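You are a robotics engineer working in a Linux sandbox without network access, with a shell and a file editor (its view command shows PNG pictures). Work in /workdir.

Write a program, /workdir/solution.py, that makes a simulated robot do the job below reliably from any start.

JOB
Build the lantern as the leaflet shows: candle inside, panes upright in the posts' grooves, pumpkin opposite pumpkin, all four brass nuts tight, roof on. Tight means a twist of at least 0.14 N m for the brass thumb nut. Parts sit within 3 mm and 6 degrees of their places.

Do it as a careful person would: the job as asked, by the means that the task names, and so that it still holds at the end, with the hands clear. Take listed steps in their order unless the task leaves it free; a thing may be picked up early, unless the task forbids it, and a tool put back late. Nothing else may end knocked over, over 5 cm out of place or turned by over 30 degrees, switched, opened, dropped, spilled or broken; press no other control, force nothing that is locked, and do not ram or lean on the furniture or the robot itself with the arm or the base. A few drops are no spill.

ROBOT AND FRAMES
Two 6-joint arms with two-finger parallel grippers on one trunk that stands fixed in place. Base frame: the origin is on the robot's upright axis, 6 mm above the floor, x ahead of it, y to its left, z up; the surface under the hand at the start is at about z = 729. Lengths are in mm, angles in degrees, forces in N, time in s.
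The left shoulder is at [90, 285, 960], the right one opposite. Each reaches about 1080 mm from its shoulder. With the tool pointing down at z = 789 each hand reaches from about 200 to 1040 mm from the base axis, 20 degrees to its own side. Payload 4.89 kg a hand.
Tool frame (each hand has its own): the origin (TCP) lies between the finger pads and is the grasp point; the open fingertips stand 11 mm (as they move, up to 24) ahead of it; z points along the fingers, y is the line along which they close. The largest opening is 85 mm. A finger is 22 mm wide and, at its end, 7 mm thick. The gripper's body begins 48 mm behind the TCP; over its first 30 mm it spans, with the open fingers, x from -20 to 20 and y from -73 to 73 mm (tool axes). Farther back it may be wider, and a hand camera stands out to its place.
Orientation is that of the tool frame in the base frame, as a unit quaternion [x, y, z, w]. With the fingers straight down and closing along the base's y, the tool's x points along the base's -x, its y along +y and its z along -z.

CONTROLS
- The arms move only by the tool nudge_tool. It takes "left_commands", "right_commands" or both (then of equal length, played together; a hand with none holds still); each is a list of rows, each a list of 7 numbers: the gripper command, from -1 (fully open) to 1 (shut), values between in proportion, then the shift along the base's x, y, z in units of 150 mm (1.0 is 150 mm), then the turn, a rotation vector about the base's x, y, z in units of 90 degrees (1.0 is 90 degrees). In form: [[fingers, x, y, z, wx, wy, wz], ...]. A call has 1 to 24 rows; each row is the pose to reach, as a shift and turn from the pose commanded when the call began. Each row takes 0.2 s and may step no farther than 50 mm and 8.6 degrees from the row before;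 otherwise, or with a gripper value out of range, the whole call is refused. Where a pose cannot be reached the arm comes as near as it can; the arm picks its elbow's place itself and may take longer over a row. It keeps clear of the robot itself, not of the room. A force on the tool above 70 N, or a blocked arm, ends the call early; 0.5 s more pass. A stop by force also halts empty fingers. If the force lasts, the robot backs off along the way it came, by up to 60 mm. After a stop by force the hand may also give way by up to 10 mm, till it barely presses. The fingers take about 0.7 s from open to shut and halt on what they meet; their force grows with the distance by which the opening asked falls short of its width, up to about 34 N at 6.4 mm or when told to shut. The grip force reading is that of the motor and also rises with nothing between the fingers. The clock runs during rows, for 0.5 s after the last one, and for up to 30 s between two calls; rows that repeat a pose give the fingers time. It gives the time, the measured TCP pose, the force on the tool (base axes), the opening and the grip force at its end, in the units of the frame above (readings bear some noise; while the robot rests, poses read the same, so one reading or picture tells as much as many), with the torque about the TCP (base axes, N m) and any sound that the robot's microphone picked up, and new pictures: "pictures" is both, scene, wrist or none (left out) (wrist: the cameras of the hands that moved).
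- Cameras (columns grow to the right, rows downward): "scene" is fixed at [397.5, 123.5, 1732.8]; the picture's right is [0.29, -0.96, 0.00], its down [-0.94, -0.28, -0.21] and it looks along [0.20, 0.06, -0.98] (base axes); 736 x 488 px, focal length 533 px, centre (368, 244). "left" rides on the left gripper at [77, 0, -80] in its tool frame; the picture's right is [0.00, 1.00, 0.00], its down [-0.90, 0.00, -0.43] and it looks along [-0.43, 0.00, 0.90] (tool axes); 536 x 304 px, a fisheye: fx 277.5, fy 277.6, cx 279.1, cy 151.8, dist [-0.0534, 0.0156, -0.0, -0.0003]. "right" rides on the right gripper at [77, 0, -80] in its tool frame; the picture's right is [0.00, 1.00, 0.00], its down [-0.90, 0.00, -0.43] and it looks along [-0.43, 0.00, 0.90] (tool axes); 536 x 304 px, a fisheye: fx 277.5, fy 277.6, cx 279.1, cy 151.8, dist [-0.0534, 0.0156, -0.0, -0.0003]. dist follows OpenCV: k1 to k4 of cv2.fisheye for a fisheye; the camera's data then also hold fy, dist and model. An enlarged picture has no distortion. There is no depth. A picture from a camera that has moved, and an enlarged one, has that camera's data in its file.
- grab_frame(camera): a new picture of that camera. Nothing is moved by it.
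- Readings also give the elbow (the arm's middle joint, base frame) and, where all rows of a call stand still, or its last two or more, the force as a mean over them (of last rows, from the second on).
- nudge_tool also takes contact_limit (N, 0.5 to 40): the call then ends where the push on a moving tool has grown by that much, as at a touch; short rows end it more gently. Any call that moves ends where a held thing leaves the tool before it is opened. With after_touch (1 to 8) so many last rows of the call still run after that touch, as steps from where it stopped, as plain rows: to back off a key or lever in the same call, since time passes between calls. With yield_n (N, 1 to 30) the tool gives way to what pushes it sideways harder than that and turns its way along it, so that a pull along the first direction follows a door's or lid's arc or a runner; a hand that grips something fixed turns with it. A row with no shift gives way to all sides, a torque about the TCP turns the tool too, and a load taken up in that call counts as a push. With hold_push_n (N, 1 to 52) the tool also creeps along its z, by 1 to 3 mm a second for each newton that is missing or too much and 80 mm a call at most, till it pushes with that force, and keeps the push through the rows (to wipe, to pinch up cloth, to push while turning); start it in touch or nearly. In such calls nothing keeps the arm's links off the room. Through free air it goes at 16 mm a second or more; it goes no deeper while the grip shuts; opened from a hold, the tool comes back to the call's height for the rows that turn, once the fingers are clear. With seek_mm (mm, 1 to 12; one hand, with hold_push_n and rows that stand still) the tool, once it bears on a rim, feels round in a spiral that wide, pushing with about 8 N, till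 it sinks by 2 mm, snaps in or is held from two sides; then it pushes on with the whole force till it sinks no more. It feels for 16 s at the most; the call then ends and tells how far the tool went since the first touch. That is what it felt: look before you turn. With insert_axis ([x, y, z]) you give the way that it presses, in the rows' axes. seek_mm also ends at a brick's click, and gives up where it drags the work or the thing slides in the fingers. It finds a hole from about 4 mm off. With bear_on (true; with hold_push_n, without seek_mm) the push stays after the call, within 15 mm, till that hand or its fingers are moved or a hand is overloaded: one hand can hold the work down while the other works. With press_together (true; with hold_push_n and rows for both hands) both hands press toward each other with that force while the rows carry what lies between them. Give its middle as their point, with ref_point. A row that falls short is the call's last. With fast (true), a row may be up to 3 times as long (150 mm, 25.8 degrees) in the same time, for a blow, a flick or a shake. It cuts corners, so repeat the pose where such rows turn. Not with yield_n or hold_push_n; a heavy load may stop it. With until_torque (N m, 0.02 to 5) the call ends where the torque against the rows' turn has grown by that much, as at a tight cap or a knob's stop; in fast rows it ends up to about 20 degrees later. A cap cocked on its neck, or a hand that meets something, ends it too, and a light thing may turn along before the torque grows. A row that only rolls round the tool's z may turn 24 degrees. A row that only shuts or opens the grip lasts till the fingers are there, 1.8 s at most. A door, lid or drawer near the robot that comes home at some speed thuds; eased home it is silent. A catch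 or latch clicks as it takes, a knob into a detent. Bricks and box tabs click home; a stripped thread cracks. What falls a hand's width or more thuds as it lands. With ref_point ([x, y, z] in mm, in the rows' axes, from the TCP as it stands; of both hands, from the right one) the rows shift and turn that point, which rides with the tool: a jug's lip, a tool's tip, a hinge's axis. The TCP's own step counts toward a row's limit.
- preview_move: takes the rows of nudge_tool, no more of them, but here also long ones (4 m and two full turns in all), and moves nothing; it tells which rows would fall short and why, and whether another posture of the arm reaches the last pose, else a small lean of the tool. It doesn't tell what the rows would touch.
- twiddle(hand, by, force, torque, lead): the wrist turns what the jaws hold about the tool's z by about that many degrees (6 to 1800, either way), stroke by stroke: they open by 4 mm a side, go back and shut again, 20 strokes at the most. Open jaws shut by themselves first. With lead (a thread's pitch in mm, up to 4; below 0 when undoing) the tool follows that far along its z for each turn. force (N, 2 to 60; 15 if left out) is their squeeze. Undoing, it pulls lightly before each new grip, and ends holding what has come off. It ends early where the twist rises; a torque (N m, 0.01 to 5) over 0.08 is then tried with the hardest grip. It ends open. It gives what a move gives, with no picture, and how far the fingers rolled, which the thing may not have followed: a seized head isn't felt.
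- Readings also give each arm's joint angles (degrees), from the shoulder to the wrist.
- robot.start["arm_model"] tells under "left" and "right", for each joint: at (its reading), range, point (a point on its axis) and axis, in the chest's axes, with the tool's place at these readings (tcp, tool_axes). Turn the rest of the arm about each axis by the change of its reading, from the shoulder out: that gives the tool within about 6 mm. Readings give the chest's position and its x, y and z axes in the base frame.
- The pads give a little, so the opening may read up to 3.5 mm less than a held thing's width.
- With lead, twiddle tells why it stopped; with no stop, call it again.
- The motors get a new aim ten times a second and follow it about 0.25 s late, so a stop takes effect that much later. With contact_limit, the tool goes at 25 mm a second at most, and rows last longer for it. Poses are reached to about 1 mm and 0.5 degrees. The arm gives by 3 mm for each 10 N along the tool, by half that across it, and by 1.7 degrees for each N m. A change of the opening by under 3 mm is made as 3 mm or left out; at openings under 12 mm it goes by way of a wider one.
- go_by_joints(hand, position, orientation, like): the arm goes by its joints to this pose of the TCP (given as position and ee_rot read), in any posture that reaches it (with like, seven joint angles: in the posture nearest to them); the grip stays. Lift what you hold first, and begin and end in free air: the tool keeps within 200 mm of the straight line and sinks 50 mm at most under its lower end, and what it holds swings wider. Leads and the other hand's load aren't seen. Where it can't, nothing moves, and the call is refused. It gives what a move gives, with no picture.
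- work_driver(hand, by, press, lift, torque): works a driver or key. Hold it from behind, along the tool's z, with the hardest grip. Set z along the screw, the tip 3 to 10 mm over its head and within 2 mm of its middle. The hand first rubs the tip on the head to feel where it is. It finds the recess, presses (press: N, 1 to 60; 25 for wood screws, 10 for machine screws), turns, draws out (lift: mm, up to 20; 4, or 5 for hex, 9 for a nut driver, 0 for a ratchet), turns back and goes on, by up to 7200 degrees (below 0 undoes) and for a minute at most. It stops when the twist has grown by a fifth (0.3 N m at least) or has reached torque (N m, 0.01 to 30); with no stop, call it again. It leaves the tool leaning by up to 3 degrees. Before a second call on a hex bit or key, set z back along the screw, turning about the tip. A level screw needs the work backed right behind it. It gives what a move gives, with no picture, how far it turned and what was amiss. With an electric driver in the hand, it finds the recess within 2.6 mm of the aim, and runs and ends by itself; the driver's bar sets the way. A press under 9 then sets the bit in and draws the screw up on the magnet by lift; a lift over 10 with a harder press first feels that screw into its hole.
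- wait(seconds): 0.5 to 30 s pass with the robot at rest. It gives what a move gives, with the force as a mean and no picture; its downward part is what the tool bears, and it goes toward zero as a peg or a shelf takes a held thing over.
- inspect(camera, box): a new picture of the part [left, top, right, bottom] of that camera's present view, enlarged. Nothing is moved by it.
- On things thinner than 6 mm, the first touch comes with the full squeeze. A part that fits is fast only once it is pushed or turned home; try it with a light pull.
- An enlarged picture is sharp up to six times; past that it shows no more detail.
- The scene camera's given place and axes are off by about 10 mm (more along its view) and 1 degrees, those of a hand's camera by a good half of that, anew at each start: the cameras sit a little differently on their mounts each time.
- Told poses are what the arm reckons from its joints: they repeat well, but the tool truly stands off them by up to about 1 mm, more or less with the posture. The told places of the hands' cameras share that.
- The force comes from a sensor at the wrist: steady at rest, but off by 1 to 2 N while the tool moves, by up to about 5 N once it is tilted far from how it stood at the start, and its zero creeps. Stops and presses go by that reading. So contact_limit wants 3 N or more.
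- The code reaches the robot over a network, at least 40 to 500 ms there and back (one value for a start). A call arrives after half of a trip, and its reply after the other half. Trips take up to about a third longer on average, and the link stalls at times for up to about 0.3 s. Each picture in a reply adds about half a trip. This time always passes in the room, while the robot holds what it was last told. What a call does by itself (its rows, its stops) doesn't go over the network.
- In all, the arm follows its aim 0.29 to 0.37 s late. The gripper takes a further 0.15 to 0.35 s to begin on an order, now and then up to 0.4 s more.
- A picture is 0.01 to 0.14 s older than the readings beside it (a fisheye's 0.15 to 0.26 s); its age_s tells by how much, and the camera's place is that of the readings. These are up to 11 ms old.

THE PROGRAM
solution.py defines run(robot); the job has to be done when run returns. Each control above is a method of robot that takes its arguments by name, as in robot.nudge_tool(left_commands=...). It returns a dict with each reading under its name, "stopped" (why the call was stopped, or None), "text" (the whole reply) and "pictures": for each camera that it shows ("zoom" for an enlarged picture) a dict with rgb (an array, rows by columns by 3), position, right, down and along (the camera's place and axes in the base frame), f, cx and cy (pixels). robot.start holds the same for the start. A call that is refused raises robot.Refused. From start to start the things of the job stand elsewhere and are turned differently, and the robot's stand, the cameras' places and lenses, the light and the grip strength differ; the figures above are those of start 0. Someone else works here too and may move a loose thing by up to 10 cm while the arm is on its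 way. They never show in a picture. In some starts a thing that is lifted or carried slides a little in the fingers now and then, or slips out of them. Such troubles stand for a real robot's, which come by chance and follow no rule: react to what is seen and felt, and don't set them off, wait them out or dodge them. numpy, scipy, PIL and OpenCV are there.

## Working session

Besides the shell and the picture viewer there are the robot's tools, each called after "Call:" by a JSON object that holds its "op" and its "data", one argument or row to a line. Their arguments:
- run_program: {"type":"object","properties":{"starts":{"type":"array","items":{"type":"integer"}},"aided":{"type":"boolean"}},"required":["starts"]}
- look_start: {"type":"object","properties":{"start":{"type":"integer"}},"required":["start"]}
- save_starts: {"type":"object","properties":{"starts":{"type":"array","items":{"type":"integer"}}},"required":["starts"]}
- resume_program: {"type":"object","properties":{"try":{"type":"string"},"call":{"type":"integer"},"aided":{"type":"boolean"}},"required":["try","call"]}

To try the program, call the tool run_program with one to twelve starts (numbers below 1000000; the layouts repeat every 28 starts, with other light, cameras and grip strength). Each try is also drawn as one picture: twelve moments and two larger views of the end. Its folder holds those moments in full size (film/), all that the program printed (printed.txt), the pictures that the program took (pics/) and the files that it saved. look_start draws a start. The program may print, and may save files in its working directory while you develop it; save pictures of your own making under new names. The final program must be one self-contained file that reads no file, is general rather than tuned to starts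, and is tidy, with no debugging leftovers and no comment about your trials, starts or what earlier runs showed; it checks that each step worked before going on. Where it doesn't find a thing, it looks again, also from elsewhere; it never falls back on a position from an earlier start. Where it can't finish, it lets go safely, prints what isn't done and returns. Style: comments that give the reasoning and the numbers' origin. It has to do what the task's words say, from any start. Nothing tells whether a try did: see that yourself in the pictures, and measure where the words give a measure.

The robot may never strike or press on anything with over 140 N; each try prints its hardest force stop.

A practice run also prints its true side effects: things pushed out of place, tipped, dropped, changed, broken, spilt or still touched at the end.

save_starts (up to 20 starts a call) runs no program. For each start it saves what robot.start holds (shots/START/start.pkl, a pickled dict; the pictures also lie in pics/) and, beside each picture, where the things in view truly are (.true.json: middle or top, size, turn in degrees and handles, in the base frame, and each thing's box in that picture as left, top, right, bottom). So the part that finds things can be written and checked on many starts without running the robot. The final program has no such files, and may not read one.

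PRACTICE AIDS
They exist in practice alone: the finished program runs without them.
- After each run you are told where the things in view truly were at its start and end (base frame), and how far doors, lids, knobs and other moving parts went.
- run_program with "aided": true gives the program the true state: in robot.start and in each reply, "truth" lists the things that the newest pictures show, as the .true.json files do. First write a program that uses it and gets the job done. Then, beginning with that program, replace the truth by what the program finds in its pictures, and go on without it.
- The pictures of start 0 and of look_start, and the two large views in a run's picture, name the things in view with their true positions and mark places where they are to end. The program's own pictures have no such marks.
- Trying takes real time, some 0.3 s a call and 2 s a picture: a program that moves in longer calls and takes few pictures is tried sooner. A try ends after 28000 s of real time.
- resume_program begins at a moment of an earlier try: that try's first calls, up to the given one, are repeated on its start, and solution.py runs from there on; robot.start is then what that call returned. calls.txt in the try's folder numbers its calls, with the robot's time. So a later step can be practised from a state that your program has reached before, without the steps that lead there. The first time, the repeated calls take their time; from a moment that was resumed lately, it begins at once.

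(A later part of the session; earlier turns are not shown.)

```bash
cd /workdir && cat src/30_arm.py src/35_kit.py
```

```text
# ---------------------------------------------------------------- arms

FINGERS_DOWN = turn(y=180)
WIDE_OPEN = 85.0
TOUCH = 4.0  # N; the force reads up to 2 N off while the arm moves
ROW_MM, ROW_DEGREES, ROLL_DEGREES, MAX_ROWS = 45.0, 7.4, 22.6, 24  # just within nudge_tool's limits


def tool_pose(position, yaw, lean=(0, 0, 0)):
    """Fingers down, turned by yaw (0: camera toward the robot), then leant over."""
    return twist([*position, *lean]) @ pose(yaw=yaw) @ FINGERS_DOWN


class Hand:
    """One arm with its gripper and camera."""

    # Link lengths as robot.start["arm_model"] gives them: upper arm, forearm, sideways
    # offset of the wrist, first to second wrist joint, wrist to TCP.
    UPPER, FORE, OFFSET, WRIST, TOOL = 425.0, 392.0, 134.0, 100.0, 242.0
    GIRTH = 62.0  # how far a wrist joint's housing reaches from its centre

    def __init__(self, robot, side, corner):
        self.robot, self.side, self.corner = robot, side, corner
        self.reading = start = robot.start
        first_joint = np.array(start["arm_model"][side]["point"][0])
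        self.shoulder = start["chest position"] + first_joint @ np.array(start["chest axes"])
        self.home = self.aim = self.tool
        self.opening = min(self.width, WIDE_OPEN)
        self.lens = start["pictures"][side]
        self.first_mount = inv(self.tool) @ told_camera(self.lens)
        self.mount_samples = [np.zeros(6)]
        self.mount = self.first_mount  # the camera in the tool frame, as told
        self.mount_error = np.eye(4)   # where it truly sits, seen from there
        self.calibrated = False
        self.load = None               # the shape in the fingers
        self.grip = None               # its place in the tool frame
        self.grasp = None              # how it was meant to be held
        self.source = None             # where it was picked up

    # -- readings

    @property
    def tool(self):
        place = pose(*self.reading[self.side + "_position"])
        place[:3, :3] = Rotation.from_quat(self.reading[self.side + "_ee_rot"]).as_matrix()
        return place

    @property
    def width(self):
        return self.reading[self.side + "_width"]

    @property
    def force(self):
        return np.array(self.reading.get(self.side + "_mean force", self.reading[self.side + "_ft_force"]))

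    @property
    def torque(self):
        return np.array(self.reading[self.side + "_ft_torque"])

    # -- reach

    def heading(self, wrist):
        """Direction of the arm's plane, which passes beside the wrist."""
        x, y = (wrist - self.shoulder)[:2]
        aside = np.arcsin(min(1.0, self.OFFSET / np.hypot(x, y)))
        return np.degrees(np.arctan2(y, x) + np.sign(self.shoulder[1]) * aside)

    def posture(self, place):
        """The centres of the elbow and of the three wrist joints, and the roll joint's angle."""
        along = place[:3, 2]
        third = place[:3, 3] - self.TOOL * along
        across = pose(yaw=self.heading(third))[:3, 1]
        axis = np.cross(along, across)
        axis /= max(norm(axis), 1e-6)
        second = third - self.WRIST * axis
        offset = np.sign(self.shoulder[1]) * self.OFFSET * across
        span = second + offset - self.shoulder
        cosine = (self.UPPER ** 2 + span @ span - self.FORE ** 2) / (2 * self.UPPER * norm(span))
        upper_arm = Rotation.from_rotvec(-np.arccos(min(cosine, 1)) * across).apply(self.UPPER * span / norm(span))
        roll = np.arctan2(np.cross(axis, place[:3, 0]) @ along, -axis @ place[:3, 0])
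        return np.array([self.shoulder - offset + upper_arm, second + offset, second, third]), np.degrees(roll)

    def reaches(self, place, spare=0.0, opening=WIDE_OPEN):
        """The elbow must stay bent and the roll under its 175 degrees. Hand and wrist keep off the
        trunk, leaflet and walls, and the elbow out of the room behind, which no camera sees."""
        (elbow, *wrist), roll = self.posture(place)
        body = Thing(gripper_shape(round(opening)), place)
        return (norm(wrist[0] - self.shoulder) < self.UPPER + self.FORE - 8 - spare and abs(roll) < 165
                and min(place[0, 3], wrist[2][0]) > 290 and elbow[0] > -140
                and self.corner.distance(wrist).min() > self.GIRTH + spare
                and self.corner.distance(body.skin[::2]).min() > spare)

    def clearance(self, place, opening, points):
        """The least distance between these points and the hand or wrist at that place."""
        wrist = self.posture(place)[0][1:]
        near = points[norm(points - apply(place, -70 * UP), axis=1) < 150]
        return min(Thing(gripper_shape(round(opening)), place).distance(near).min(initial=np.inf),
                   norm(points[::8, None] - wrist, axis=2).min(initial=np.inf) - self.GIRTH)

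    def nearest_station(self, place):
        """That pose, drawn toward the middle of the arm's range till it is in reach."""
        middle = self.shoulder[:2] * [1, 0.6] + [480, 0]
        for share in np.arange(0, 1, 0.02):
            station = pose(*share * (middle - place[:2, 3])) @ place
            if self.reaches(station, spare=20):
                break
        return station

    def coordinates(self, place):
        """Position, yaw and lean, with the yaw counted the way that the roll joint can go."""
        axis = np.cross(-UP, place[:3, 2])
        lean = axis / max(norm(axis), 1e-9) * np.degrees(np.arctan2(norm(axis), -place[2, 2]))
        yaw = yaw_of(turn(*-lean) @ place @ inv(FINGERS_DOWN))
        heading = self.heading(place[:3, 3] - self.TOOL * place[:3, 2])
        return np.r_[place[:3, 3], heading + wrap(yaw - heading), lean]

    # -- moving

    def path(self, start, end, step=ROW_MM, step_degrees=ROW_DEGREES):
        first, last = self.coordinates(start), self.coordinates(end)
        change = last - first
        rows = int(np.ceil(max(norm(change[:3]) / step, norm(change[3:]) / step_degrees) - 1e-6))
        stations = (first + change * row / rows for row in range(1, rows + 1))
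        return [tool_pose(at[:3], at[3], at[4:]) for at in stations]

    def play(self, places, **options):
        """Runs through these poses, one a row. Gives the reason if it was stopped."""
        for first in range(0, len(places), MAX_ROWS):
            start, batch = self.aim, places[first:first + MAX_ROWS]
            fingers = 1 - 2 * self.opening / WIDE_OPEN
            rows, previous = [], np.zeros(3)
            for place in batch:
                turned = untwist(place @ inv(start))[3:]
                if norm(turned - previous) > 180:  # past half a turn, keep counting the same way round
                    turned *= 1 - 360 / norm(turned)
                rows.append(np.r_[fingers, (place - start)[:3, 3] / 150, turned / 90].tolist())
                previous = turned
            try:
                self.reading = self.robot.nudge_tool(**{self.side + "_commands": rows}, **options)
            except self.robot.Refused as refusal:
                raise Setback(f"a move was refused: {refusal}") from None
            self.aim = batch[-1]
            off = untwist(inv(self.aim) @ self.tool)
            if self.reading["stopped"] or norm(off[:3]) > 8 or norm(off[3:]) > 4:
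                self.aim = self.halted_on([start, *batch])
                return self.reading["stopped"] or "the arm fell short"
        return None

    def halted_on(self, places):
        """After a stop, the robot aims at that point of the rows' line which the tool has got to."""
        line, here = np.array([self.coordinates(place) for place in places]), self.coordinates(self.tool)
        steps = np.diff(line, axis=0)
        shares = ((here - line[:-1]) * steps).sum(axis=1) / ((steps ** 2).sum(axis=1) + 1e-9)
        at = min(line[:-1] + shares.clip(0, 1)[:, None] * steps, key=lambda point: norm(point - here))
        return tool_pose(at[:3], at[3], at[4:]) if norm(at - here) < 2 else self.tool

    def go(self, *places, step=ROW_MM, step_degrees=ROW_DEGREES, rest=0):
        """Moves through free air; rest rows at the end let the arm come to a stand."""
        rows = []
        for start, end in zip((self.aim, *places), places):
            rows += self.path(start, end, step, step_degrees)
        stopped = self.play(rows + rest * [places[-1]])
        if stopped:
            raise Setback(f"the {self.side} hand did not arrive: {stopped}")

    def feel(self, place):
        """Moves slowly; tells whether it touched something on the way."""
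        return bool(self.play(self.path(self.aim, place, step=10), contact_limit=TOUCH))

    def settle(self, target, point, tolerance=0.35):
        """Brings a point of the tool onto its aim.

        The arm lands up to 1 mm and half a degree off, but reads where it is. It leaves out or
        overdoes moves as small as that, so each correction goes by a short detour.
        """
        self.go(target, step=15, rest=1)
        for _ in range(3):
            askew = norm(untwist(inv(target) @ self.tool)[3:]) > tolerance
            miss = apply(self.tool - target, np.zeros(3) if askew else point)
            if norm(miss[:2]) < tolerance and not askew:
                break
            self.aim = pose(*0.7 * miss) @ self.aim
            self.go(raised(target, 1.5) @ turn(x=1.2 * askew, z=1.2 * askew), target, rest=1)

    def set_fingers(self, opening):
        self.opening = opening
        self.play(3 * [self.aim])  # the gripper may begin up to 0.75 s late

    # -- looking

    def view(self, picture):
        # Both readings are rounded; their mean relation is good to a few hundredths.
        self.mount_samples.append(untwist(inv(self.tool @ self.first_mount) @ told_camera(picture)))
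        self.mount = self.first_mount @ twist(np.median(self.mount_samples, axis=0))
        return View(picture, self)

    def wide_view(self):
        return self.view(self.robot.grab_frame(camera=self.side)["pictures"][self.side])

    def close_view(self, points, margin=8.0):
        """An enlarged picture of these points, with a margin in mm round them."""
        local = apply(inv(self.tool @ self.mount @ self.mount_error), points)
        pixels = fisheye_pixels(self.lens, local)
        scale = self.lens["f"] / norm(local, axis=1).mean()
        # At least 80 mm across: any closer, the bevels on the edges show as edges of their own.
        extra = max(margin * scale, (80 * scale - np.ptp(pixels, axis=0).max()) / 2)
        size = np.array(self.lens["rgb"].shape[1::-1])
        low = np.clip(pixels.min(axis=0) - extra, 0, size - 40)
        high = np.clip(pixels.max(axis=0) + extra, low + 40, size)
        box = [int(side) for side in (*low, *high)]
        return self.view(self.robot.inspect(camera=self.side, box=box)["pictures"]["zoom"])


# ---------------------------------------------------------------- the kit

# The leaflet's steps, each with its parts' seats on the base.
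STEPS = {
    CANDLE: [pose(z=DECK)],
    POST: [quarter @ pose(*RODS[2], SOCKET_FLOOR) for quarter in QUARTERS],
    PUMPKIN: [quarter @ pose(0, RODS[2, 1], DECK) for quarter in QUARTERS[0::2]],
    LEAF: [quarter @ pose(0, RODS[2, 1], DECK) for quarter in QUARTERS[1::2]],
    FRAME: [pose(z=POST_TOP)],
    NUT: [quarter @ pose(*RODS[2], FRAME_TOP) for quarter in QUARTERS],
    ROOF: [pose(z=FRAME_TOP - SPIGOT)],
}

# The heights over its seat at which a part meets an edge on its way in.
CATCHES = {
    CANDLE: [RING_TOP - DECK],
    POST: [edge - SOCKET_FLOOR for edge in (ROD_TOP, SHANK_TOP, DECK)],
    **{pane: [POST_TOP - DECK] for pane in PANES},
    FRAME: [ROD_TOP - POST_TOP],
    NUT: [ROD_TOP - FRAME_TOP],
    ROOF: [SPIGOT],
}

PITCH = 0.8         # M5
THREAD_START = 4.8  # a nut drops over the rod's tip and meets the thread this far over its seat
TIGHT = 0.14        # N m, as the job asks


def tipped(shape, tilt, spin=0):
    """The shape turned by spin and then tipped toward x, touching the table, its middle over the origin."""
    place = turn(y=tilt) @ turn(z=spin)
    return pose(*-apply(place, shape.middle)[:2], -apply(place, shape.corners)[:, 2].min()) @ place


NUT_FACETS = [*itertools.product((58, 88, 128, 145), (0, 22.5)), (180, 0)]  # tilt and spin

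# The ways in which a thing can rest: as it is laid out, and once it has fallen. Those that
# wide pictures can tell apart come with the colours of their sections at some heights.
RESTS = {
    BASE: [(pose(), [("walnut", 15)])],
    RACK: [(pose(), [("pine", 18), ("vivid", 18)])],
    CANDLE: [(pose(), [("cream", 36), ("amber", 51)]), (tipped(CANDLE, 90), [("cream", 28)])],
    POST: [(pose(), [("pine", 45), ("pine", 80)]), (tipped(POST, 90), [("pine", 14)]), (tipped(POST, 90, 180), [])],
    **{pane: [(pose(z=RACK_FLOOR), [(pane.colour, 82)]), (tipped(pane, 90, 90), [(pane.colour, 3)]), (pose(), [])]
       for pane in PANES},
    FRAME: [(pose(), [("walnut", 7)])],
    NUT: [(pose(), [("brass", 10)])] + [(tipped(NUT, *way), []) for way in NUT_FACETS],
    ROOF: [(pose(), [("black", 7.5)])],
}


class Grasp:
    """A place of the tool in a part's frame.

    With the part in that attitude, the pads close on a point of it and reach depth below that;
    the hand faces yaw and leans about the line along which they close.
    """

    def __init__(self, attitude, width, point, depth, yaw, lean):
        self.width, self.opening = width, width + 11.0
        dip = 11.0 * abs(np.sin(np.radians(lean)))  # of a leaning pad's lower corner
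        tips = pose(*apply(attitude, point) + (dip - depth) * UP, yaw) @ turn(y=180 + lean)
        self.place = inv(attitude) @ tips @ pose(z=-fingertip(width))
        self.straight = lean == 0 and tilt_of(attitude) == 0
        self.risk = 2.0 * (depth < 5)


def standing_grasps(width, points, depths, yaws):
    return [Grasp(pose(), width, *way) for way in itertools.product(points, depths, yaws, (0, -15, 15, -30, 30))]


BAR = (FRAME_WIDTH + FRAME_WINDOW) / 4
GRASPS = {
    CANDLE: standing_grasps(38.0, [(0, 0, 25)], [9], range(0, 360, 15)),
    POST: standing_grasps(20.0, [(0, 0, 74)], [16], range(0, 360, 90)),
    **{pane: standing_grasps(PANE_THICKNESS, [(0, 0, 74)], [18, 3], (0, 180)) for pane in PANES},
    # The frame is wider than the jaws open, so one finger goes into its window.
    FRAME: (standing_grasps(29.5, [(0, -BAR, 10), (0, BAR, 10)], [8.2], (0, 180))
            + standing_grasps(29.5, [(-BAR, 0, 10), (BAR, 0, 10)], [8.2], (90, 270))),
    NUT: standing_grasps(19.6, [(0, 0, 9.5)], [6], range(0, 360, 45)),
    ROOF: standing_grasps(17.0, [(0, 0, 33.5)], [9], range(0, 360, 15)),
}


class Fallen:
    """How a part that has fallen over is gripped across its axis and stood up.

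    sides are the spins that bring two faces between the pads, stations the places on its axis,
    stands the tilts at which it may be let go. One grip turns it by a right angle at the most,
    but a squat part tips onto its foot by itself.
    """

    def __init__(self, width, sides, stations, depths, stands):
        self.width, self.sides, self.depths, self.stands = width, sides, depths, stands
        self.points = [station * UP for station in stations]

    def spin(self, thing):
        return min(self.sides, key=lambda spin: (thing.place @ turn(z=-spin))[2, 0])

    def grasps(self, thing):
        attitude = turn(y=tilt_of(thing.place)) @ turn(z=self.spin(thing))
        ways = itertools.product(self.points, self.depths, (0, 180), (0, -20, 20, -35, 35, 45, -45, 54, -54))
        return [Grasp(attitude, self.width, *way) for way in ways]


FALLEN = {
    CANDLE: Fallen(38.0, range(0, 360, 2), [25], [13], (0, 12)),
    POST: Fallen(20.0, range(0, 360, 90), [29, 61], [8.5], (0, 180)),  # it is the same either way up
    **{pane: Fallen(PANE_WIDTH, (90, 270), [55], [12, 1.7], (0,)) for pane in PANES},  # by its edges
    NUT: Fallen(19.6, range(0, 360, 2), [9.3], [8, 6], (0, 18)),
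    ROOF: Fallen(60.0, range(0, 360, 90), [7.5], [6], (0, 35)),
}


def equivalents(shape, place):
    return [place @ turn(z=angle) for angle in range(0, 360, shape.period or 15)]


def fit_rests(view, thing, table, span, doubt, blockers):
    """A part's fits, as (quality, place), for those ways of resting that suit the height of its hint."""
    shape, fits = thing.shape, []
    rests = [Thing(shape, pose(*thing.middle[:2], table) @ rest) for rest, _ in RESTS[shape]]
    misfits = np.array([abs(rest.middle[2] - thing.middle[2]) for rest in rests])
    for rest in itertools.compress(rests, misfits < misfits.min() + 4.5):
        quality, place = recognise(view, rest, span, all_turns(shape, None if rest.upright else 360), doubt, blockers)
        fits.append((quality, tilted_like(rest.place, place)))
    return fits


def fit_anyhow(views, thing, table, blockers):
    """The best fit of a part that may as well lean on something as rest on the table."""
    rested = [place for view in views for _, place in fit_rests(view, thing, table, 14, ON_TABLE, blockers)]
    fits = []
    for places, doubt, bonus in ((rested, ON_TABLE, 0.06), (rested + search_askew(views, thing, blockers), ASKEW, 0)):
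        for place in places:
            for _ in range(3):
                quality, place = fit(views, Thing(thing.shape, place), doubt, blockers)
            if colour_share(views, Thing(thing.shape, place), blockers) > 0.35:
                fits.append((quality + bonus, place))
    return best([(0.0, thing.place), *fits])
```

```bash
cd /workdir && sed -n 1,345p src/40_job.py
```

```text
# ---------------------------------------------------------------- the job

# Heights over the table.
SWEEP = 285.0   # the TCP for wide pictures; the leaflet leans back out of its way
LOOK = 220.0    # the TCP for a first close picture
CRUISE = 180.0  # the TCP of an empty hand: its tips clear the finished lantern
CARRY = 155.0   # the foot of a carried part: 20 over the nuts
# Places on the table are reckoned from the middle of the leaflet's foot.
SWEEP_ROWS = (-380.0, -220.0, -60.0)  # each picture shows some 300 mm of the table's depth
SWEEP_WIDTH = 540.0
NEXT_TABLE = -410.0  # to the right of that lies someone else's kit

MAX_LEAN = 56.0  # any more, and the wrist comes down to the table
SEATED = 2.0     # seats are felt within 1 mm of their height; the lowest edge is 3 mm over one


class Hunch:
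    """Odds on how far beside its measured place an opening truly is, as the tries tell them."""

    PLAY = 0.55
    OFFSETS = np.moveaxis(np.mgrid[-30:31, -30:31], 0, -1) / 10

    def __init__(self, middle, doubt):
        self.odds = (1 + (norm(self.OFFSETS - middle, axis=2) / doubt) ** 2 / 3) ** -3

    def caught_at(self, offset):
        self.odds *= 1 - 0.9 * np.exp(-(norm(self.OFFSETS - offset, axis=2) / self.PLAY) ** 4)

    def best_try(self):
        chances = ndimage.gaussian_filter(self.odds, 4.0)  # the play and the arm's scatter together
        return self.OFFSETS.reshape(-1, 2)[chances.argmax()]


class Job:
    def __init__(self, robot):
        self.robot = robot
        self.table = 735.0   # the stated height, till the camera has measured it
        # Till the leaflet is seen, the arms go no farther left than they started, nor to full stretch.
        self.corner = Thing(CORNER, pose(800, robot.start["left_position"][1] - SWEEP_WIDTH / 2, self.table))
        self.left, self.right = Hand(robot, "left", self.corner), Hand(robot, "right", self.corner)
        self.hand = self.right
        self.chart = None    # the last sweep
        self.loose = []      # what it suggests is on the table, likeliest first
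        self.rack = None     # of the panes
        self.lantern = None  # the base with all that is built on it
        self.built = []      # (shape, seat)
        self.tried = []      # where the hand has reached for a part
        self.open_seats = {shape: list(seats) for shape, seats in STEPS.items()}
        self.setbacks = 0    # since the last part went in
        self.faults = []

    # -- getting about

    def over(self, place, height):
        return raised(place, self.table + height - place[2, 3])

    def aloft(self, thing):
        """The thing's place, raised to the height at which it is carried."""
        return raised(thing.place, self.table + CARRY - thing.corners[:, 2].min())

    def from_leaflet(self, points):
        return apply(inv(self.corner.place), points)

    def travel(self, place, rest=1):
        """Up, across and down; parts may lie beside the leaflet, so the way leads round its front."""
        hand = self.hand
        ends = [self.over(end, max(CRUISE, end[2, 3] - self.table)) for end in (hand.aim, place)]
        detour = [pose(*-self.corner.place[:2, 0] * max(0, self.from_leaflet(end[:3, 3])[0] + 20)) @ end for end in ends]
        hand.go(ends[0], *detour, ends[1], place, step=30 if hand.load else ROW_MM, rest=rest)

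    def park(self):
        """Out to the hand's own side, where the other arm can pass."""
        aside = 30 if self.hand is self.left else -180
        self.travel(self.over(tool_pose(self.hand.shoulder + [300, aside, 0], 0), SWEEP + 80), rest=0)

    def use(self, hand):
        if hand is not self.hand:
            self.park()
            self.hand = hand

    def hand_for(self, point):
        """The hand that reaches straight down there, else the nearer one, which will have to lean."""
        for hand in (self.left, self.right):
            if hand.reaches(self.over(tool_pose(point, 0), LOOK)):
                return hand
        return min((self.left, self.right), key=lambda hand: norm(point - hand.shoulder))

    def around(self, thing, radius=250):
        """What may hide it or be in the way; a false hint in its very place does neither."""
        return [other for other in (*self.loose, self.lantern)
                if other is not thing and norm(other.middle - thing.middle) < radius
                and other.distance(thing.middle) > 0 and thing.distance(other.middle) > 0]

    # -- finding things

    def sweep(self, attempt=0):
        """Wide pictures from a grid over the table; later attempts shift it."""
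        hand, views = self.hand, []
        shift = np.array([(0, 0, SWEEP), (-80, 0, SWEEP), (-40, -120, SWEEP)][attempt % 3])
        columns = np.linspace(SWEEP_WIDTH / 2, -SWEEP_WIDTH / 2, 4 + attempt % 2)
        for x in SWEEP_ROWS:
            for y in columns:
                self.travel(hand.nearest_station(tool_pose(apply(self.corner.place, shift + (x, y, 0)), 0)), rest=2)
                views.append(hand.wide_view())
            columns = columns[::-1]
        self.chart = TableMap(views, self.table)

    def find_leaflet(self):
        score, place = best([(0.0, None), *self.chart.candidates(LEAFLET, pose(), [("print", 37), ("print", 101)],
                                                                 np.arange(-25, 26))])
        self.note("leaflet", score, untwist(place))
        if score > 0.45:  # one column off, it would match by about 0.35
            self.corner.place = place
        return score > 0.45

    def credit(self, thing):
        """How far a hint may be trusted, from 0 to 1. The leaflet pictures all parts, and the
        rack looks like lying posts between its panes."""
        alike = [self.lantern] * (thing.shape is not BASE) + [self.rack] * (thing.shape is POST)
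        if self.corner.distance(thing.corners).min() < -14 or any(other and other.covers(thing) for other in alike):
            return 0.0
        astray = max(0, NEXT_TABLE - self.from_leaflet(thing.middle)[1])
        return (1.0 if thing.upright else 0.8) / (1 + astray / 60)

    def hints(self, shape):
        """Places where the last sweep shows the shape's colours, likeliest first."""
        found = [(score * self.credit(Thing(shape, place)), Thing(shape, place))
                 for rest, sections in RESTS[shape] if sections
                 for score, place in self.chart.candidates(shape, rest, sections, np.arange(0, 180, 7.5))]
        hints = []
        for score, thing in sorted(found, key=lambda entry: -entry[0]):
            if score > 0.1 and not any(thing.overlaps(other) for other in hints):
                hints.append(thing)
        return hints

    def take_stock(self):
        self.loose = self.hints(RACK)[:1]
        self.rack = next(iter(self.loose), None)
        for shape, seats in self.open_seats.items():
            self.loose += self.hints(shape)[:len(seats) - (self.hand.load is shape)]

    def survey(self, attempt=0):
        self.use(self.left)
        self.sweep(attempt)
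        self.take_stock()

    def look_at(self, thing, offset=(-40, 0, 0)):
        station = self.over(tool_pose(thing.middle + offset, 0), SWEEP if self.hand.load else LOOK)
        self.travel(self.hand.nearest_station(station))

    def find_lantern(self):
        shape = self.lantern.shape if self.lantern else BASE
        doubt = ON_TABLE if self.hand.calibrated else (8, 8, 15, 1, 1, 5)
        for attempt in range(3):
            self.sweep(attempt)
            self.find_leaflet()
            for hint in self.hints(BASE)[:4]:
                thing = Thing(shape, hint.place)
                self.look_at(thing)
                view = self.hand.close_view(thing.corners, 30)
                heights = (0,) if self.hand.calibrated else (-14, 0, 14)
                quality, place = best(recognise(view, Thing(shape, raised(hint.place, height)), 28,
                                                all_turns(shape), doubt, view.held) for height in heights)
                self.note("lantern?", quality, untwist(place))
                if quality > (0.45 if self.built else 0.55):
                    self.lantern = Thing(shape, tilted_like(pose(), place))
                    return
        raise Setback("the lantern's base is not to be seen")

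    def calibrate(self, thing):
        """Finds how the camera sits on the hand, from pictures of one thing taken from all round.

        Turning the hand tells the camera's sideways place, leaning it the camera's height, and
        changing the distance and stepping aside tell its direction.
        """
        hand, views, places = self.hand, [], []
        stations = [(280, 0, 0, 0), (250, -70, 0, 0), (300, -130, 0, 0), (330, -60, 25, 0), (300, 0, 0, 120),
                    (420, 0, 0, 0), (300, 0, -15, 0), (330, 0, 30, 0), (300, 0, 0, -120), (330, 60, 25, 0),
                    (300, 130, 0, 0), (250, 70, 0, 0), (220, 0, 0, 0)]
        for distance, yaw, lean, aside in stations:
            tool = turn(z=yaw) @ turn(y=-lean) @ FINGERS_DOWN
            tool[:3, 3] = thing.place[:3, 3] + BASE.middle - apply(tool @ hand.mount, [-aside, 0, distance])
            if not hand.reaches(tool, spare=15):
                continue
            hand.go(tool, rest=2)
            view = hand.close_view(thing.corners, 20)
            quality, place = recognise(view, thing, 20, [0], (8, 8, 15, 1, 1, 0.5))
            if quality > 0.5:
                views.append(view)
                places.append(place)
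                thing.place = tilted_like(thing.place, place)
        if len(views) < 6:
            raise Setback(f"the {thing.shape.name} was lost from sight while the camera was calibrated")
        hand.mount_error, thing.place = solve_mount(views, places, thing)
        hand.calibrated = True
        self.note("calibrated", len(views), untwist(hand.mount_error), untwist(thing.place))

    def prepare(self):
        self.use(self.left)
        self.find_lantern()
        self.calibrate(self.lantern)
        self.table = self.lantern.place[2, 3]
        self.sweep()
        self.find_leaflet()
        self.take_stock()

    def confirm(self, thing):
        """Looks closely whether a hint is that part, and measures where and how it rests."""
        self.use(self.hand_for(thing.middle))
        hand, shape, blockers = self.hand, thing.shape, self.around(thing)
        span, doubt = (14, ON_TABLE) if hand.calibrated else (26, (8, 8, 15, 1, 1, 5))
        self.look_at(thing)
        views = [hand.close_view(thing.corners, span + 6)]
        quality, place = best(fit_rests(views[0], thing, self.table, span, doubt, blockers))
        share = colour_share(views, Thing(shape, place), blockers)
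        self.note(shape.name + "?", quality, share, untwist(place), tilt_of(place))
        if not hand.calibrated:
            if quality < 0.5 or share < 0.35:
                return False
            thing.place = place
            self.calibrate(thing)
            return self.confirm(thing)
        # One picture won't do for a doubtful fit, nor tell the ends of a fallen nut apart.
        if quality < 0.72 or share < 0.35 or (shape is NUT and tilt_of(place) > 3):
            if views[0].coloured(shape.colour).mean() < 0.015:  # a part fills 3 % of the picture at least
                return False
            for offset in ((-20, 110, 0), (80, 0, 0), (-20, -110, 0)):
                self.look_at(thing, offset)
                views.append(hand.close_view(thing.corners, 28))
            quality, place = fit_anyhow(views, thing, self.table, blockers)
            self.note("  anyhow", quality, untwist(place), tilt_of(place))
            if quality < 0.6:
                return False
        thing.place = place
        if shape is POST and thing.upright:
            thing.place = match_grooves(views[0], place)
        if shape in PANES and not thing.upright:
            thing.place = match_motif(views, thing)
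        return True

    def find(self, shape):
        def ease(thing):  # one close neighbour leaves a way to grip it, two may not
            gaps = sorted([norm(other.middle - thing.middle) for other in self.around(thing)] + [70, 70])
            return min(70, gaps[1]) + 50 * thing.upright - 60 * sum(norm(thing.middle - at) < 20 for at in self.tried)

        known = sorted((thing for thing in self.loose if thing.shape is shape), key=ease, reverse=True)
        # If the first one is gone, it may now be in the way elsewhere, which calls for a new survey.
        for thing in known + self.hints(shape)[len(known):][:min(self.setbacks, 4)] if self.setbacks else known[:1]:
            confirmed = self.confirm(thing)
            self.loose = [thing] * confirmed + [other for other in self.loose if other is not thing]
            if confirmed:
                return thing
        raise Setback(f"the {shape.name} is not where it was looked for")

    def measure_lantern(self, *newcomers):
        """It stands loose on the table, and gives way to every part that goes in."""
        view = self.hand.close_view(self.lantern.corners)
        blockers, doubt = [*self.around(self.lantern), *view.held, *newcomers], (4, 4, 0.02, 0.005, 0.005, 3)
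        for span, turns in ((4, [0]), (20, np.arange(-21, 22, 1.5))):
            quality, place = recognise(view, self.lantern, span, turns, doubt, blockers)
            self.note("  lantern", quality, untwist(inv(self.lantern.place) @ place)[[0, 1, 5]])
            if quality > 0.42:
                self.lantern.place = place
                return view
        return None

    # -- handling parts

    def awkwardness(self, place, grasp, obstacles):
        """What speaks against a pose of the hand: little room, a lean, a camera that is turned
        away from the robot, and reaching over the next table."""
        hand, body = self.hand, Thing(gripper_shape(round(grasp.width)), place).corners
        if (180 - tilt_of(place) > MAX_LEAN or body[:, 2].min() < self.table - 0.7
                or not all(hand.reaches(raised(place, lift), opening=grasp.opening)
                           for lift in (0, self.table + CRUISE + 60 - place[2, 3]))):
            return np.inf
        yaw, *lean = hand.coordinates(place)[3:]
        return ((yaw / 90) ** 2 + (norm(lean) / 45) ** 2
                + max(0, 12 - hand.clearance(place, grasp.opening, obstacles)) ** 2 / 8
                + max(0, NEXT_TABLE - self.from_leaflet(body)[:, 1].min()) / 15)

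    def best_way(self, grasp, targets, obstacles):
        """The awkwardness and the number of the target to which that grasp brings a part best."""
        return min(((self.awkwardness(target @ grasp.place, grasp, obstacles), number)
                    for number, target in enumerate(targets)), default=(np.inf, 0))

    def obstacles(self, thing=None):
        """Points on all things but that one."""
        return np.vstack([other.skin for other in (self.around(thing, np.inf) if thing else [*self.loose, self.lantern])])

    def free_spots(self, thing):
        """A few bare places, roomy and near the thing, that both this hand and the left one reach."""
        radius, taken = norm((thing.corners - thing.middle)[:, :2], axis=1).max(), self.obstacles(thing)[::5, :2]
        rated, spots = [], []
        for spot, room in self.chart.bare_spots():
            x, y, _ = self.from_leaflet([*spot, 0])
            if room > radius and SWEEP_ROWS[0] - 40 < x < -radius - 60 and abs(y) < -NEXT_TABLE - 80:
                room = min(room, norm(taken - spot, axis=1).min(), radius + 90)
                rated.append((room - 0.05 * norm(spot - thing.middle[:2]), *spot))
        for _, *spot in sorted(rated, reverse=True):
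            above = self.over(tool_pose((*spot, 0), 0), LOOK)
            if (len(spots) < 4 and all(norm(np.subtract(spot, other)) > 80 for other in spots)
                    and self.left.reaches(above, spare=40) and self.hand.reaches(above, spare=20)):
                spots.append(spot)
        return spots

    def stopovers(self, thing, lying):
        """Where a part may be set down: standing, or lying so that the hand can come at it from
        its top end next time."""
        spots, fallen = self.free_spots(thing), None if thing.upright else FALLEN.get(thing.shape)
        spin, tilts = (fallen.spin(thing), [90] if lying else fallen.stands) if fallen else (0, [] if lying else [0])
        beds = [pose(*spot, self.table, yaw) for spot in spots for yaw in range(0, 360, 30)]
        if lying:
            obstacles, next_time = self.obstacles(thing), tool_pose((30, 0, 30), 0, (0, 45, 0))
            beds = [bed for bed in beds if self.awkwardness(bed @ next_time, GRASPS[CANDLE][0], obstacles) < 3]
        return [bed @ tipped(thing.shape, tilt, spin) for tilt in tilts for bed in beds]

    def plan(self, thing):
        """The least awkward grasp, and the part's stopover if it cannot go straight to a seat."""
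        shape, obstacles = thing.shape, self.obstacles(thing)
        grasps = GRASPS[shape] + (FALLEN[shape].grasps(thing) if shape in FALLEN and not thing.upright else [])
        picking = {grasp: grasp.risk + self.awkwardness(thing.place @ grasp.place, grasp, obstacles) for grasp in grasps}

        def best_pair(grasps, targets):
            least, pair = np.inf, (None, None)
            for grasp in sorted(grasps, key=picking.get):
                if picking[grasp] < least - 0.5:
                    placing, number = self.best_way(grasp, targets, obstacles)
                    if picking[grasp] + placing < least:
                        least, pair = picking[grasp] + placing, (grasp, targets[number])
            return least, pair

        seats = [self.lantern.place @ way for _, way in self.ways_in(shape) if self.hand is self.left]
        _, (grasp, _) = best_pair([grasp for grasp in grasps if grasp.straight], seats)
        least, choice = picking.get(grasp, np.inf), (grasp, None)
        for extra, lying in ((4, False), (14, True)):  # 8 stands for a gap of 4 mm, 18 for none
            if extra < least:
                cost, pair = best_pair(grasps, self.stopovers(thing, lying))
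                if extra + cost < least:
                    least, choice = extra + cost, pair
        self.note("  cost", least, *([self.hand.coordinates(place @ choice[0].place) for place in (thing.place, choice[1])] if choice[1] is not None else []))
        if np.isinf(least):
            raise Setback(f"the {shape.name} cannot be gripped where it is")
        return choice
```

```bash
cd /workdir && sed -n 346,700p src/40_job.py
```

```text
    def pick(self, thing, grasp):
        hand, shape = self.hand, thing.shape

        def short_by(distance):
            place = thing.place @ grasp.place
            return pose(*-distance * pad_axes(place)[:3, 1]) @ place

        def approach(place):
            if hand.feel(place):
                raise Setback(f"the hand touched something on its way to the {shape.name}")

        hand.opening = grasp.opening
        outlook = short_by(35 + max(-10, thing.corners[:, 2].max() - short_by(0)[2, 3]))
        self.travel(self.over(outlook, max(CRUISE, outlook[2, 3] - self.table)), rest=0)
        approach(outlook)
        # Someone may have moved it meanwhile; from here it is also measured best.
        quality, place = recognise(hand.close_view(thing.corners), thing, 2, [0], ON_TABLE, self.around(thing))
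        change = untwist(inv(thing.place) @ place)
        self.note("  again", quality, change)
        thing.place = place if shape.period else place @ turn(z=-change[5])
        if quality < 0.5 or (shape.period and norm(change[3:]) > 10):
            raise Setback(f"the {shape.name} is not as it was seen")
        approach(short_by(3))
        hand.settle(short_by(0), np.zeros(3), tolerance=0.6)
        grip = inv(hand.tool) @ thing.place
        hand.set_fingers(0)
        self.note("  gripped", hand.width, untwist(grip @ grasp.place), hand.force)
        if abs(hand.width - grasp.width) > 2.5:
            raise Setback(f"the jaws read {hand.width} mm, which is not the {shape.name}")
        # The pads centre it and square it up between them.
        hand.grip = twist(untwist(grip @ grasp.place) * [1, 0, 1, 0, 1, 0]) @ inv(grasp.place)
        hand.load, hand.grasp, hand.source = shape, grasp, thing.place
        self.loose.remove(thing)
        hand.go(raised(hand.aim, 25), step=8)
        self.lift(step=25)

    def lift(self, step):
        hand = self.hand
        hand.go(self.aloft(Thing(hand.load, hand.aim @ hand.grip)) @ inv(hand.grip), step=step)

    def holds(self):
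        return self.hand.load and self.hand.width > self.hand.grasp.width - 3

    def view_load(self):
        hand = self.hand
        if not self.holds():
            raise Setback(f"the {hand.load.name} has slipped out")
        return hand.close_view(apply(hand.tool @ hand.grip, hand.load.corners), 14)

    def measure_load(self):
        """Checks that the part is still held, and measures how.

        One picture tells depth only to about 2 mm, so the simplest account that fits is taken.
        """
        view = self.view_load()
        quality, place = fit_load(view, [(across, 0) for across in range(-2, 3)], AS_GRIPPED)
        quality, place = best([(quality + 0.05, place), fit_slide(view)])
        free, knocked = recognise(view, Thing(view.load, place), 10, np.arange(-15, 16, 1.5), KNOCKED, frame=pad_axes(view.tool))
        self.note("  load", untwist(inv(view.tool) @ place @ inv(view.grip)), quality, free, untwist(inv(place) @ knocked), self.hand.width)
        if free > quality and (quality < 0.5 or norm(untwist(inv(place) @ knocked)[3:]) > 1.5):
            quality, place = free, knocked
        if quality < 0.45:
            raise Setback(f"the {view.load.name} has turned in the fingers")
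        self.hand.grip = inv(view.tool) @ place

    def measure_slide(self):
        """A part that seems to stop short may only have slid down in the fingers."""
        view = self.view_load()
        (part,) = view.held
        quality, place = fit_slide(view, [self.lantern])
        slide = (part.place - place)[2, 3]
        self.note("  slide", quality, slide)
        if quality > 0.5 and abs(slide) > 0.9:  # any less is the scatter of a fit
            self.hand.grip = view.grip = inv(view.tool) @ raised(part.place, -slide)
        return view

    def follow_socket(self, view, target):
        """Where the socket under the held post is now: the post drags the base along by its rod."""
        seat = inv(self.lantern.place) @ target
        quality, place = recognise(view, Thing(BASE, self.lantern.place), 3, [0], (2, 2, 0.02, 0.005, 0.005, 0.5),
                                   view.held + self.parts())
        self.note("  socket", quality, (place @ seat - target)[:2, 3])
        if quality > 0.5:
            self.lantern.place = place
        return self.lantern.place @ seat

    def carry(self, target):
        self.travel(self.aloft(Thing(self.hand.load, target)) @ inv(self.hand.grip))

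    def lower(self, target, catches, doubt=0.5, tries=8):
        """Feels the held part straight down onto the target; tells whether it got there.

        Where it catches on an edge, it is lifted and tried a little to the side, since sliding it
        would drag the lantern along.
        """
        hand, offset = self.hand, np.zeros(2)

        def tool_at(height):
            return pose(*offset, height) @ target @ inv(hand.grip)

        def miss():
            return (hand.tool @ hand.grip - target)[:3, 3]

        hunch, lowest = Hunch(offset, doubt), max(catches, default=3)
        start = lowest + 4
        while tries:
            hand.settle(tool_at(start), hand.grip[:3, 3])
            heights = [start]
            while heights[-1] > -4:  # a stop takes 0.3 s, so it goes at 5 mm/s near every edge
                gap = min(heights[-1] - edge for edge in (*catches, 0) if heights[-1] - edge > -4)
                heights.append(heights[-1] - np.clip(gap - 4, 1, 25))
            hand.play([tool_at(height) for height in heights[1:]], contact_limit=TOUCH)
            if not self.holds():
                break
            view = self.measure_slide() if miss()[2] > SEATED else None
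            height = miss()[2]
            self.note("  lowered", offset, miss()[:2], height, untwist(inv(target) @ hand.tool @ hand.grip)[3:])
            if height <= SEATED:
                return height > -3.3  # else it has met nothing
            on_rim = hand.load is POST and height < 6 < max(catches, default=0)
            if on_rim:
                target = self.follow_socket(view, target)
            if height < lowest - 5:  # it has passed an edge, so this offset was about right
                hunch = Hunch((0, 0), 0.3) if on_rim else Hunch(miss()[:2], 0.6)
                lowest, tries = height, max(tries, 10)
            hunch.caught_at(miss()[:2])
            offset, start, tries = hunch.best_try(), height + 2.5, tries - 1
            hand.go(raised(hand.aim, 4))
        return False

    def let_go(self):
        hand = self.hand
        hand.set_fingers(min(WIDE_OPEN, hand.width + 11) if hand.opening == 0 else hand.opening)
        hand.load = None
        hand.go(self.over(hand.aim, max(CRUISE + 20, hand.aim[2, 3] - self.table)), step=20)
        hand.opening = WIDE_OPEN

    def set_down(self, target):
        shape = self.hand.load
        self.carry(target)
        self.measure_load()
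        self.lower(target, [RACK_TOP - RACK_FLOOR] * (shape in PANES))
        self.loose.insert(0, Thing(shape, target))
        self.let_go()

    # -- building

    def parts(self):
        return [Thing(shape, self.lantern.place @ seat) for shape, seat in self.built]

    def opening_for(self, shape, seat, view):
        """Where a part has to go in: panes follow their two posts, nuts their rod, the roof the frame."""
        target, parts, shifts = self.lantern.place @ seat, self.parts(), []
        guide = POST if shape in PANES else FRAME if shape is ROOF else None
        guides = [part for part in parts if part.shape is guide and norm((part.middle - target[:3, 3])[:2]) < 50]
        for part in [Thing(TIP, target)] if shape is NUT else guides:
            if shape is NUT:
                quality, place = fit([view], part, (1, 1, 0.02, 0.02, 0.02, 0.02), view.held)
            else:
                blockers = [other for other in parts if other is not part] + [Thing(BASE, self.lantern.place)]
                quality, place = fit([view], part, (0.5, 0.5, 0.05, 0.4, 0.4, 1.5), blockers + view.held)
            shifts.append(apply(place - part.place, 2 * part.shape.middle)[:2].clip(-1.3, 1.3) * (quality > 0.5))
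        self.note("  guides", *shifts)
        return pose(*np.mean(shifts, axis=0)) @ target if shifts else target

    def ways_in(self, shape):
        """Every open seat for that part, in each of the turns that it may have: (number, seat)."""
        return [(number, way) for number, seat in enumerate(self.open_seats[shape]) for way in equivalents(shape, seat)]

    def insert(self):
        """Brings the held part to a seat. Gives the seat's number and place."""
        hand, shape = self.hand, self.hand.load
        ways, stop = self.ways_in(shape), THREAD_START * (shape is NUT)
        for doubt, tries in ((0.5, 6), (0.7, 8), (1.0, 12)):
            # They are rated 10 mm higher up, since the fingertips come equally close to any seat.
            cost, choice = self.best_way(hand.grasp, [self.lantern.place @ raised(way, 10) for _, way in ways], self.obstacles())
            if not np.isfinite(cost):
                break
            seat = ways[choice][1]
            self.carry(self.lantern.place @ seat)
            self.measure_load()
            view = self.measure_lantern()
            if not view:
                self.find_lantern()
                self.take_stock()
                continue
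            target = raised(self.opening_for(shape, seat, view), stop)
            # A part that slips out on its way in may well have fallen into place.
            if self.lower(target, np.subtract(CATCHES[shape], stop), doubt, tries) or not self.holds():
                return ways[choice]
            self.lift(step=10)
        raise Setback(f"the {shape.name} does not go in")

    def screw_down(self):
        """Runs the held nut down its rod and tightens it. Gives the twist that it got.

        The lantern would turn along before the nut is tight, so the hand presses it onto the
        table meanwhile: the arm's give makes 3 N of each mm.
        """
        hand, grasp = self.hand, self.hand.grasp
        nut = (hand.tool @ hand.grip)[:3, 3]
        # A first turn about the nut's own axis catches the thread, however it sits in the fingers.
        hand.load = None
        hand.go(*[pose(*nut, -angle) @ pose(*-nut) @ hand.aim for angle in (20, 40, 60)])
        gap, heading = THREAD_START - PITCH / 6, hand.heading(nut)
        lowest = self.table + FRAME_TOP + grasp.place[2, 3] + 1
        slack, twists, felt = [], [0.0, 0.0], []

        def tool_at(roll, press=0.0):
            return tool_pose((*nut[:2], lowest + max(gap, 0) - press), heading + roll)

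        def rolled():
            return hand.coordinates(hand.aim)[3] - heading

        def roll_to(end, opening, press=0.0, step=ROLL_DEGREES, **options):
            hand.opening, start = opening, tool_at(rolled(), press)
            return hand.play([hand.aim, hand.aim, start, *hand.path(start, tool_at(end, press), step_degrees=step)], **options)

        def wind_back(limit):
            """Goes back by whole flats of the nut, as near to that roll as they allow."""
            roll_to(limit - (limit - rolled()) % NUT.period, grasp.opening)
            slack.append(hand.torque[2])

        for _ in range(12):  # 7 strokes would do
            wind_back(166)
            start = rolled()
            # Noise alone reaches 0.05 N m. A stop comes 0.3 s late, so the last strokes are slow.
            stopped = roll_to(-150, 0, 1.5, ROLL_DEGREES if gap > 1 else ROW_DEGREES, until_torque=0.1)
            gap -= PITCH * (start - rolled()) / 360
            self.note("  stroke", gap, bool(stopped), hand.torque[2], hand.force, hand.width)
            if abs(hand.width - grasp.width) > 2.5:
                raise Setback("the nut has come off its rod")
            # The stop has undone it a little. It is tightened in steps of about 0.06 N m; if the
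            # pads slide over the corners twice before that is done, a quick swing takes it farther.
            for swing in (0, 0, 68, 68) if stopped else ():
                wind_back(20)
                for step in (swing, 7, 7, 7, 7, 7, 7):
                    roll_to(rolled() - step, 0, 3.5)
                    twists = sorted([*twists, hand.torque[2] - np.mean(slack[-6:])])
                    felt.append(hand.torque[2] - np.mean(slack[-6:]))
                    if twists[-2] > 1.35 * TIGHT:  # the highest reading may be noise
                        self.note("  twist", np.array(felt), hand.force, hand.width)
                        return twists[-2]
                self.note("  twist", np.array(felt), hand.force, hand.width); felt = []
                if twists[-1] < 0.7 * TIGHT:  # not on the frame yet
                    break
            if twists[-2] > 0.8 * TIGHT:
                break
        return twists[-2]

    def check(self, shape, seat):
        """Looks whether the part sits where it should."""
        for aside in (0, 80, -80):
            self.look_at(Thing(BASE, pose(y=aside) @ self.lantern.place))
            part = Thing(shape, self.lantern.place @ seat)
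            if not self.measure_lantern(part):
                self.find_lantern()
            part.place = self.lantern.place @ seat
            view = self.hand.close_view(part.corners)
            turns = all_turns(shape) if shape is NUT else [0]
            quality, place = recognise(view, part, 2, turns, (0.7, 0.7, 0.3, 0.5, 0.5, 3), [self.lantern])
            share = colour_share([view], Thing(shape, place), [self.lantern])
            off = inv(part.place) @ place
            self.note("  sits", quality, share, untwist(off), self.hand.reading["clock"])
            if quality > max(0.45, 0.8 - share) and norm(apply(off, shape.middle) - shape.middle) < 3 and tilt_of(off) < 6:
                return
        raise Setback(f"the {shape.name} is not on its seat")

    def add_part(self, shape):
        """Puts one such part on the lantern, or at least where it can be gripped for that."""
        thing = self.find(shape)
        self.tried.append(thing.middle)
        grasp, stopover = self.plan(thing)
        self.pick(thing, grasp)
        if stopover is not None:
            self.set_down(stopover)
            return
        number, seat = self.insert()
        if shape is NUT and self.screw_down() < TIGHT:
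            self.faults.append("a nut is not tight")
        self.let_go()
        self.check(shape, seat)
        del self.open_seats[shape][number]
        self.built.append((shape, seat))
        self.setbacks = 0
        self.lantern.shape = Shape("lantern", period=360)
        for part in ((BASE, pose()), *self.built):
            self.lantern.shape.include(*part)

    def empty_hand(self):
        """A part that is still held goes back where it came from, by feel alone if need be."""
        hand = self.hand
        with contextlib.suppress(Setback):
            if self.holds():
                self.set_down(hand.source)
        if self.holds():
            hand.feel(self.over(hand.aim, 20))
        self.let_go()

    def persist(self, task, done, attempts):
        """Works at a task till it is done. After a setback, anything may lie elsewhere."""
        troubled = False
        for _ in range(attempts):
            try:
                if troubled:
                    self.empty_hand()
                    if self.left.calibrated:
                        self.survey(self.setbacks - 1)
                troubled = False
                self.checkpoint()
                task()
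            except Setback as setback:
                print(f"Setback: {setback}.")
                troubled = True
                self.setbacks += 1
            if done():
                return True
        return False

    def build(self):
        going = self.persist(self.prepare, lambda: self.loose, 3)
        for shape, seats in self.open_seats.items():
            going = going and self.persist(lambda: self.add_part(shape), lambda: not seats, 8 + 3 * len(seats))
        for step in ([] if going else [self.empty_hand]) + [self.park]:
            with contextlib.suppress(Setback):
                step()
        self.faults += [f"{len(seats)} x {shape.name} not fitted" for shape, seats in self.open_seats.items() if seats]
        print("Not done: " + ", ".join(self.faults) + "." if self.faults else "The lantern is built.")


def run(robot):
    Job(robot).build()
```

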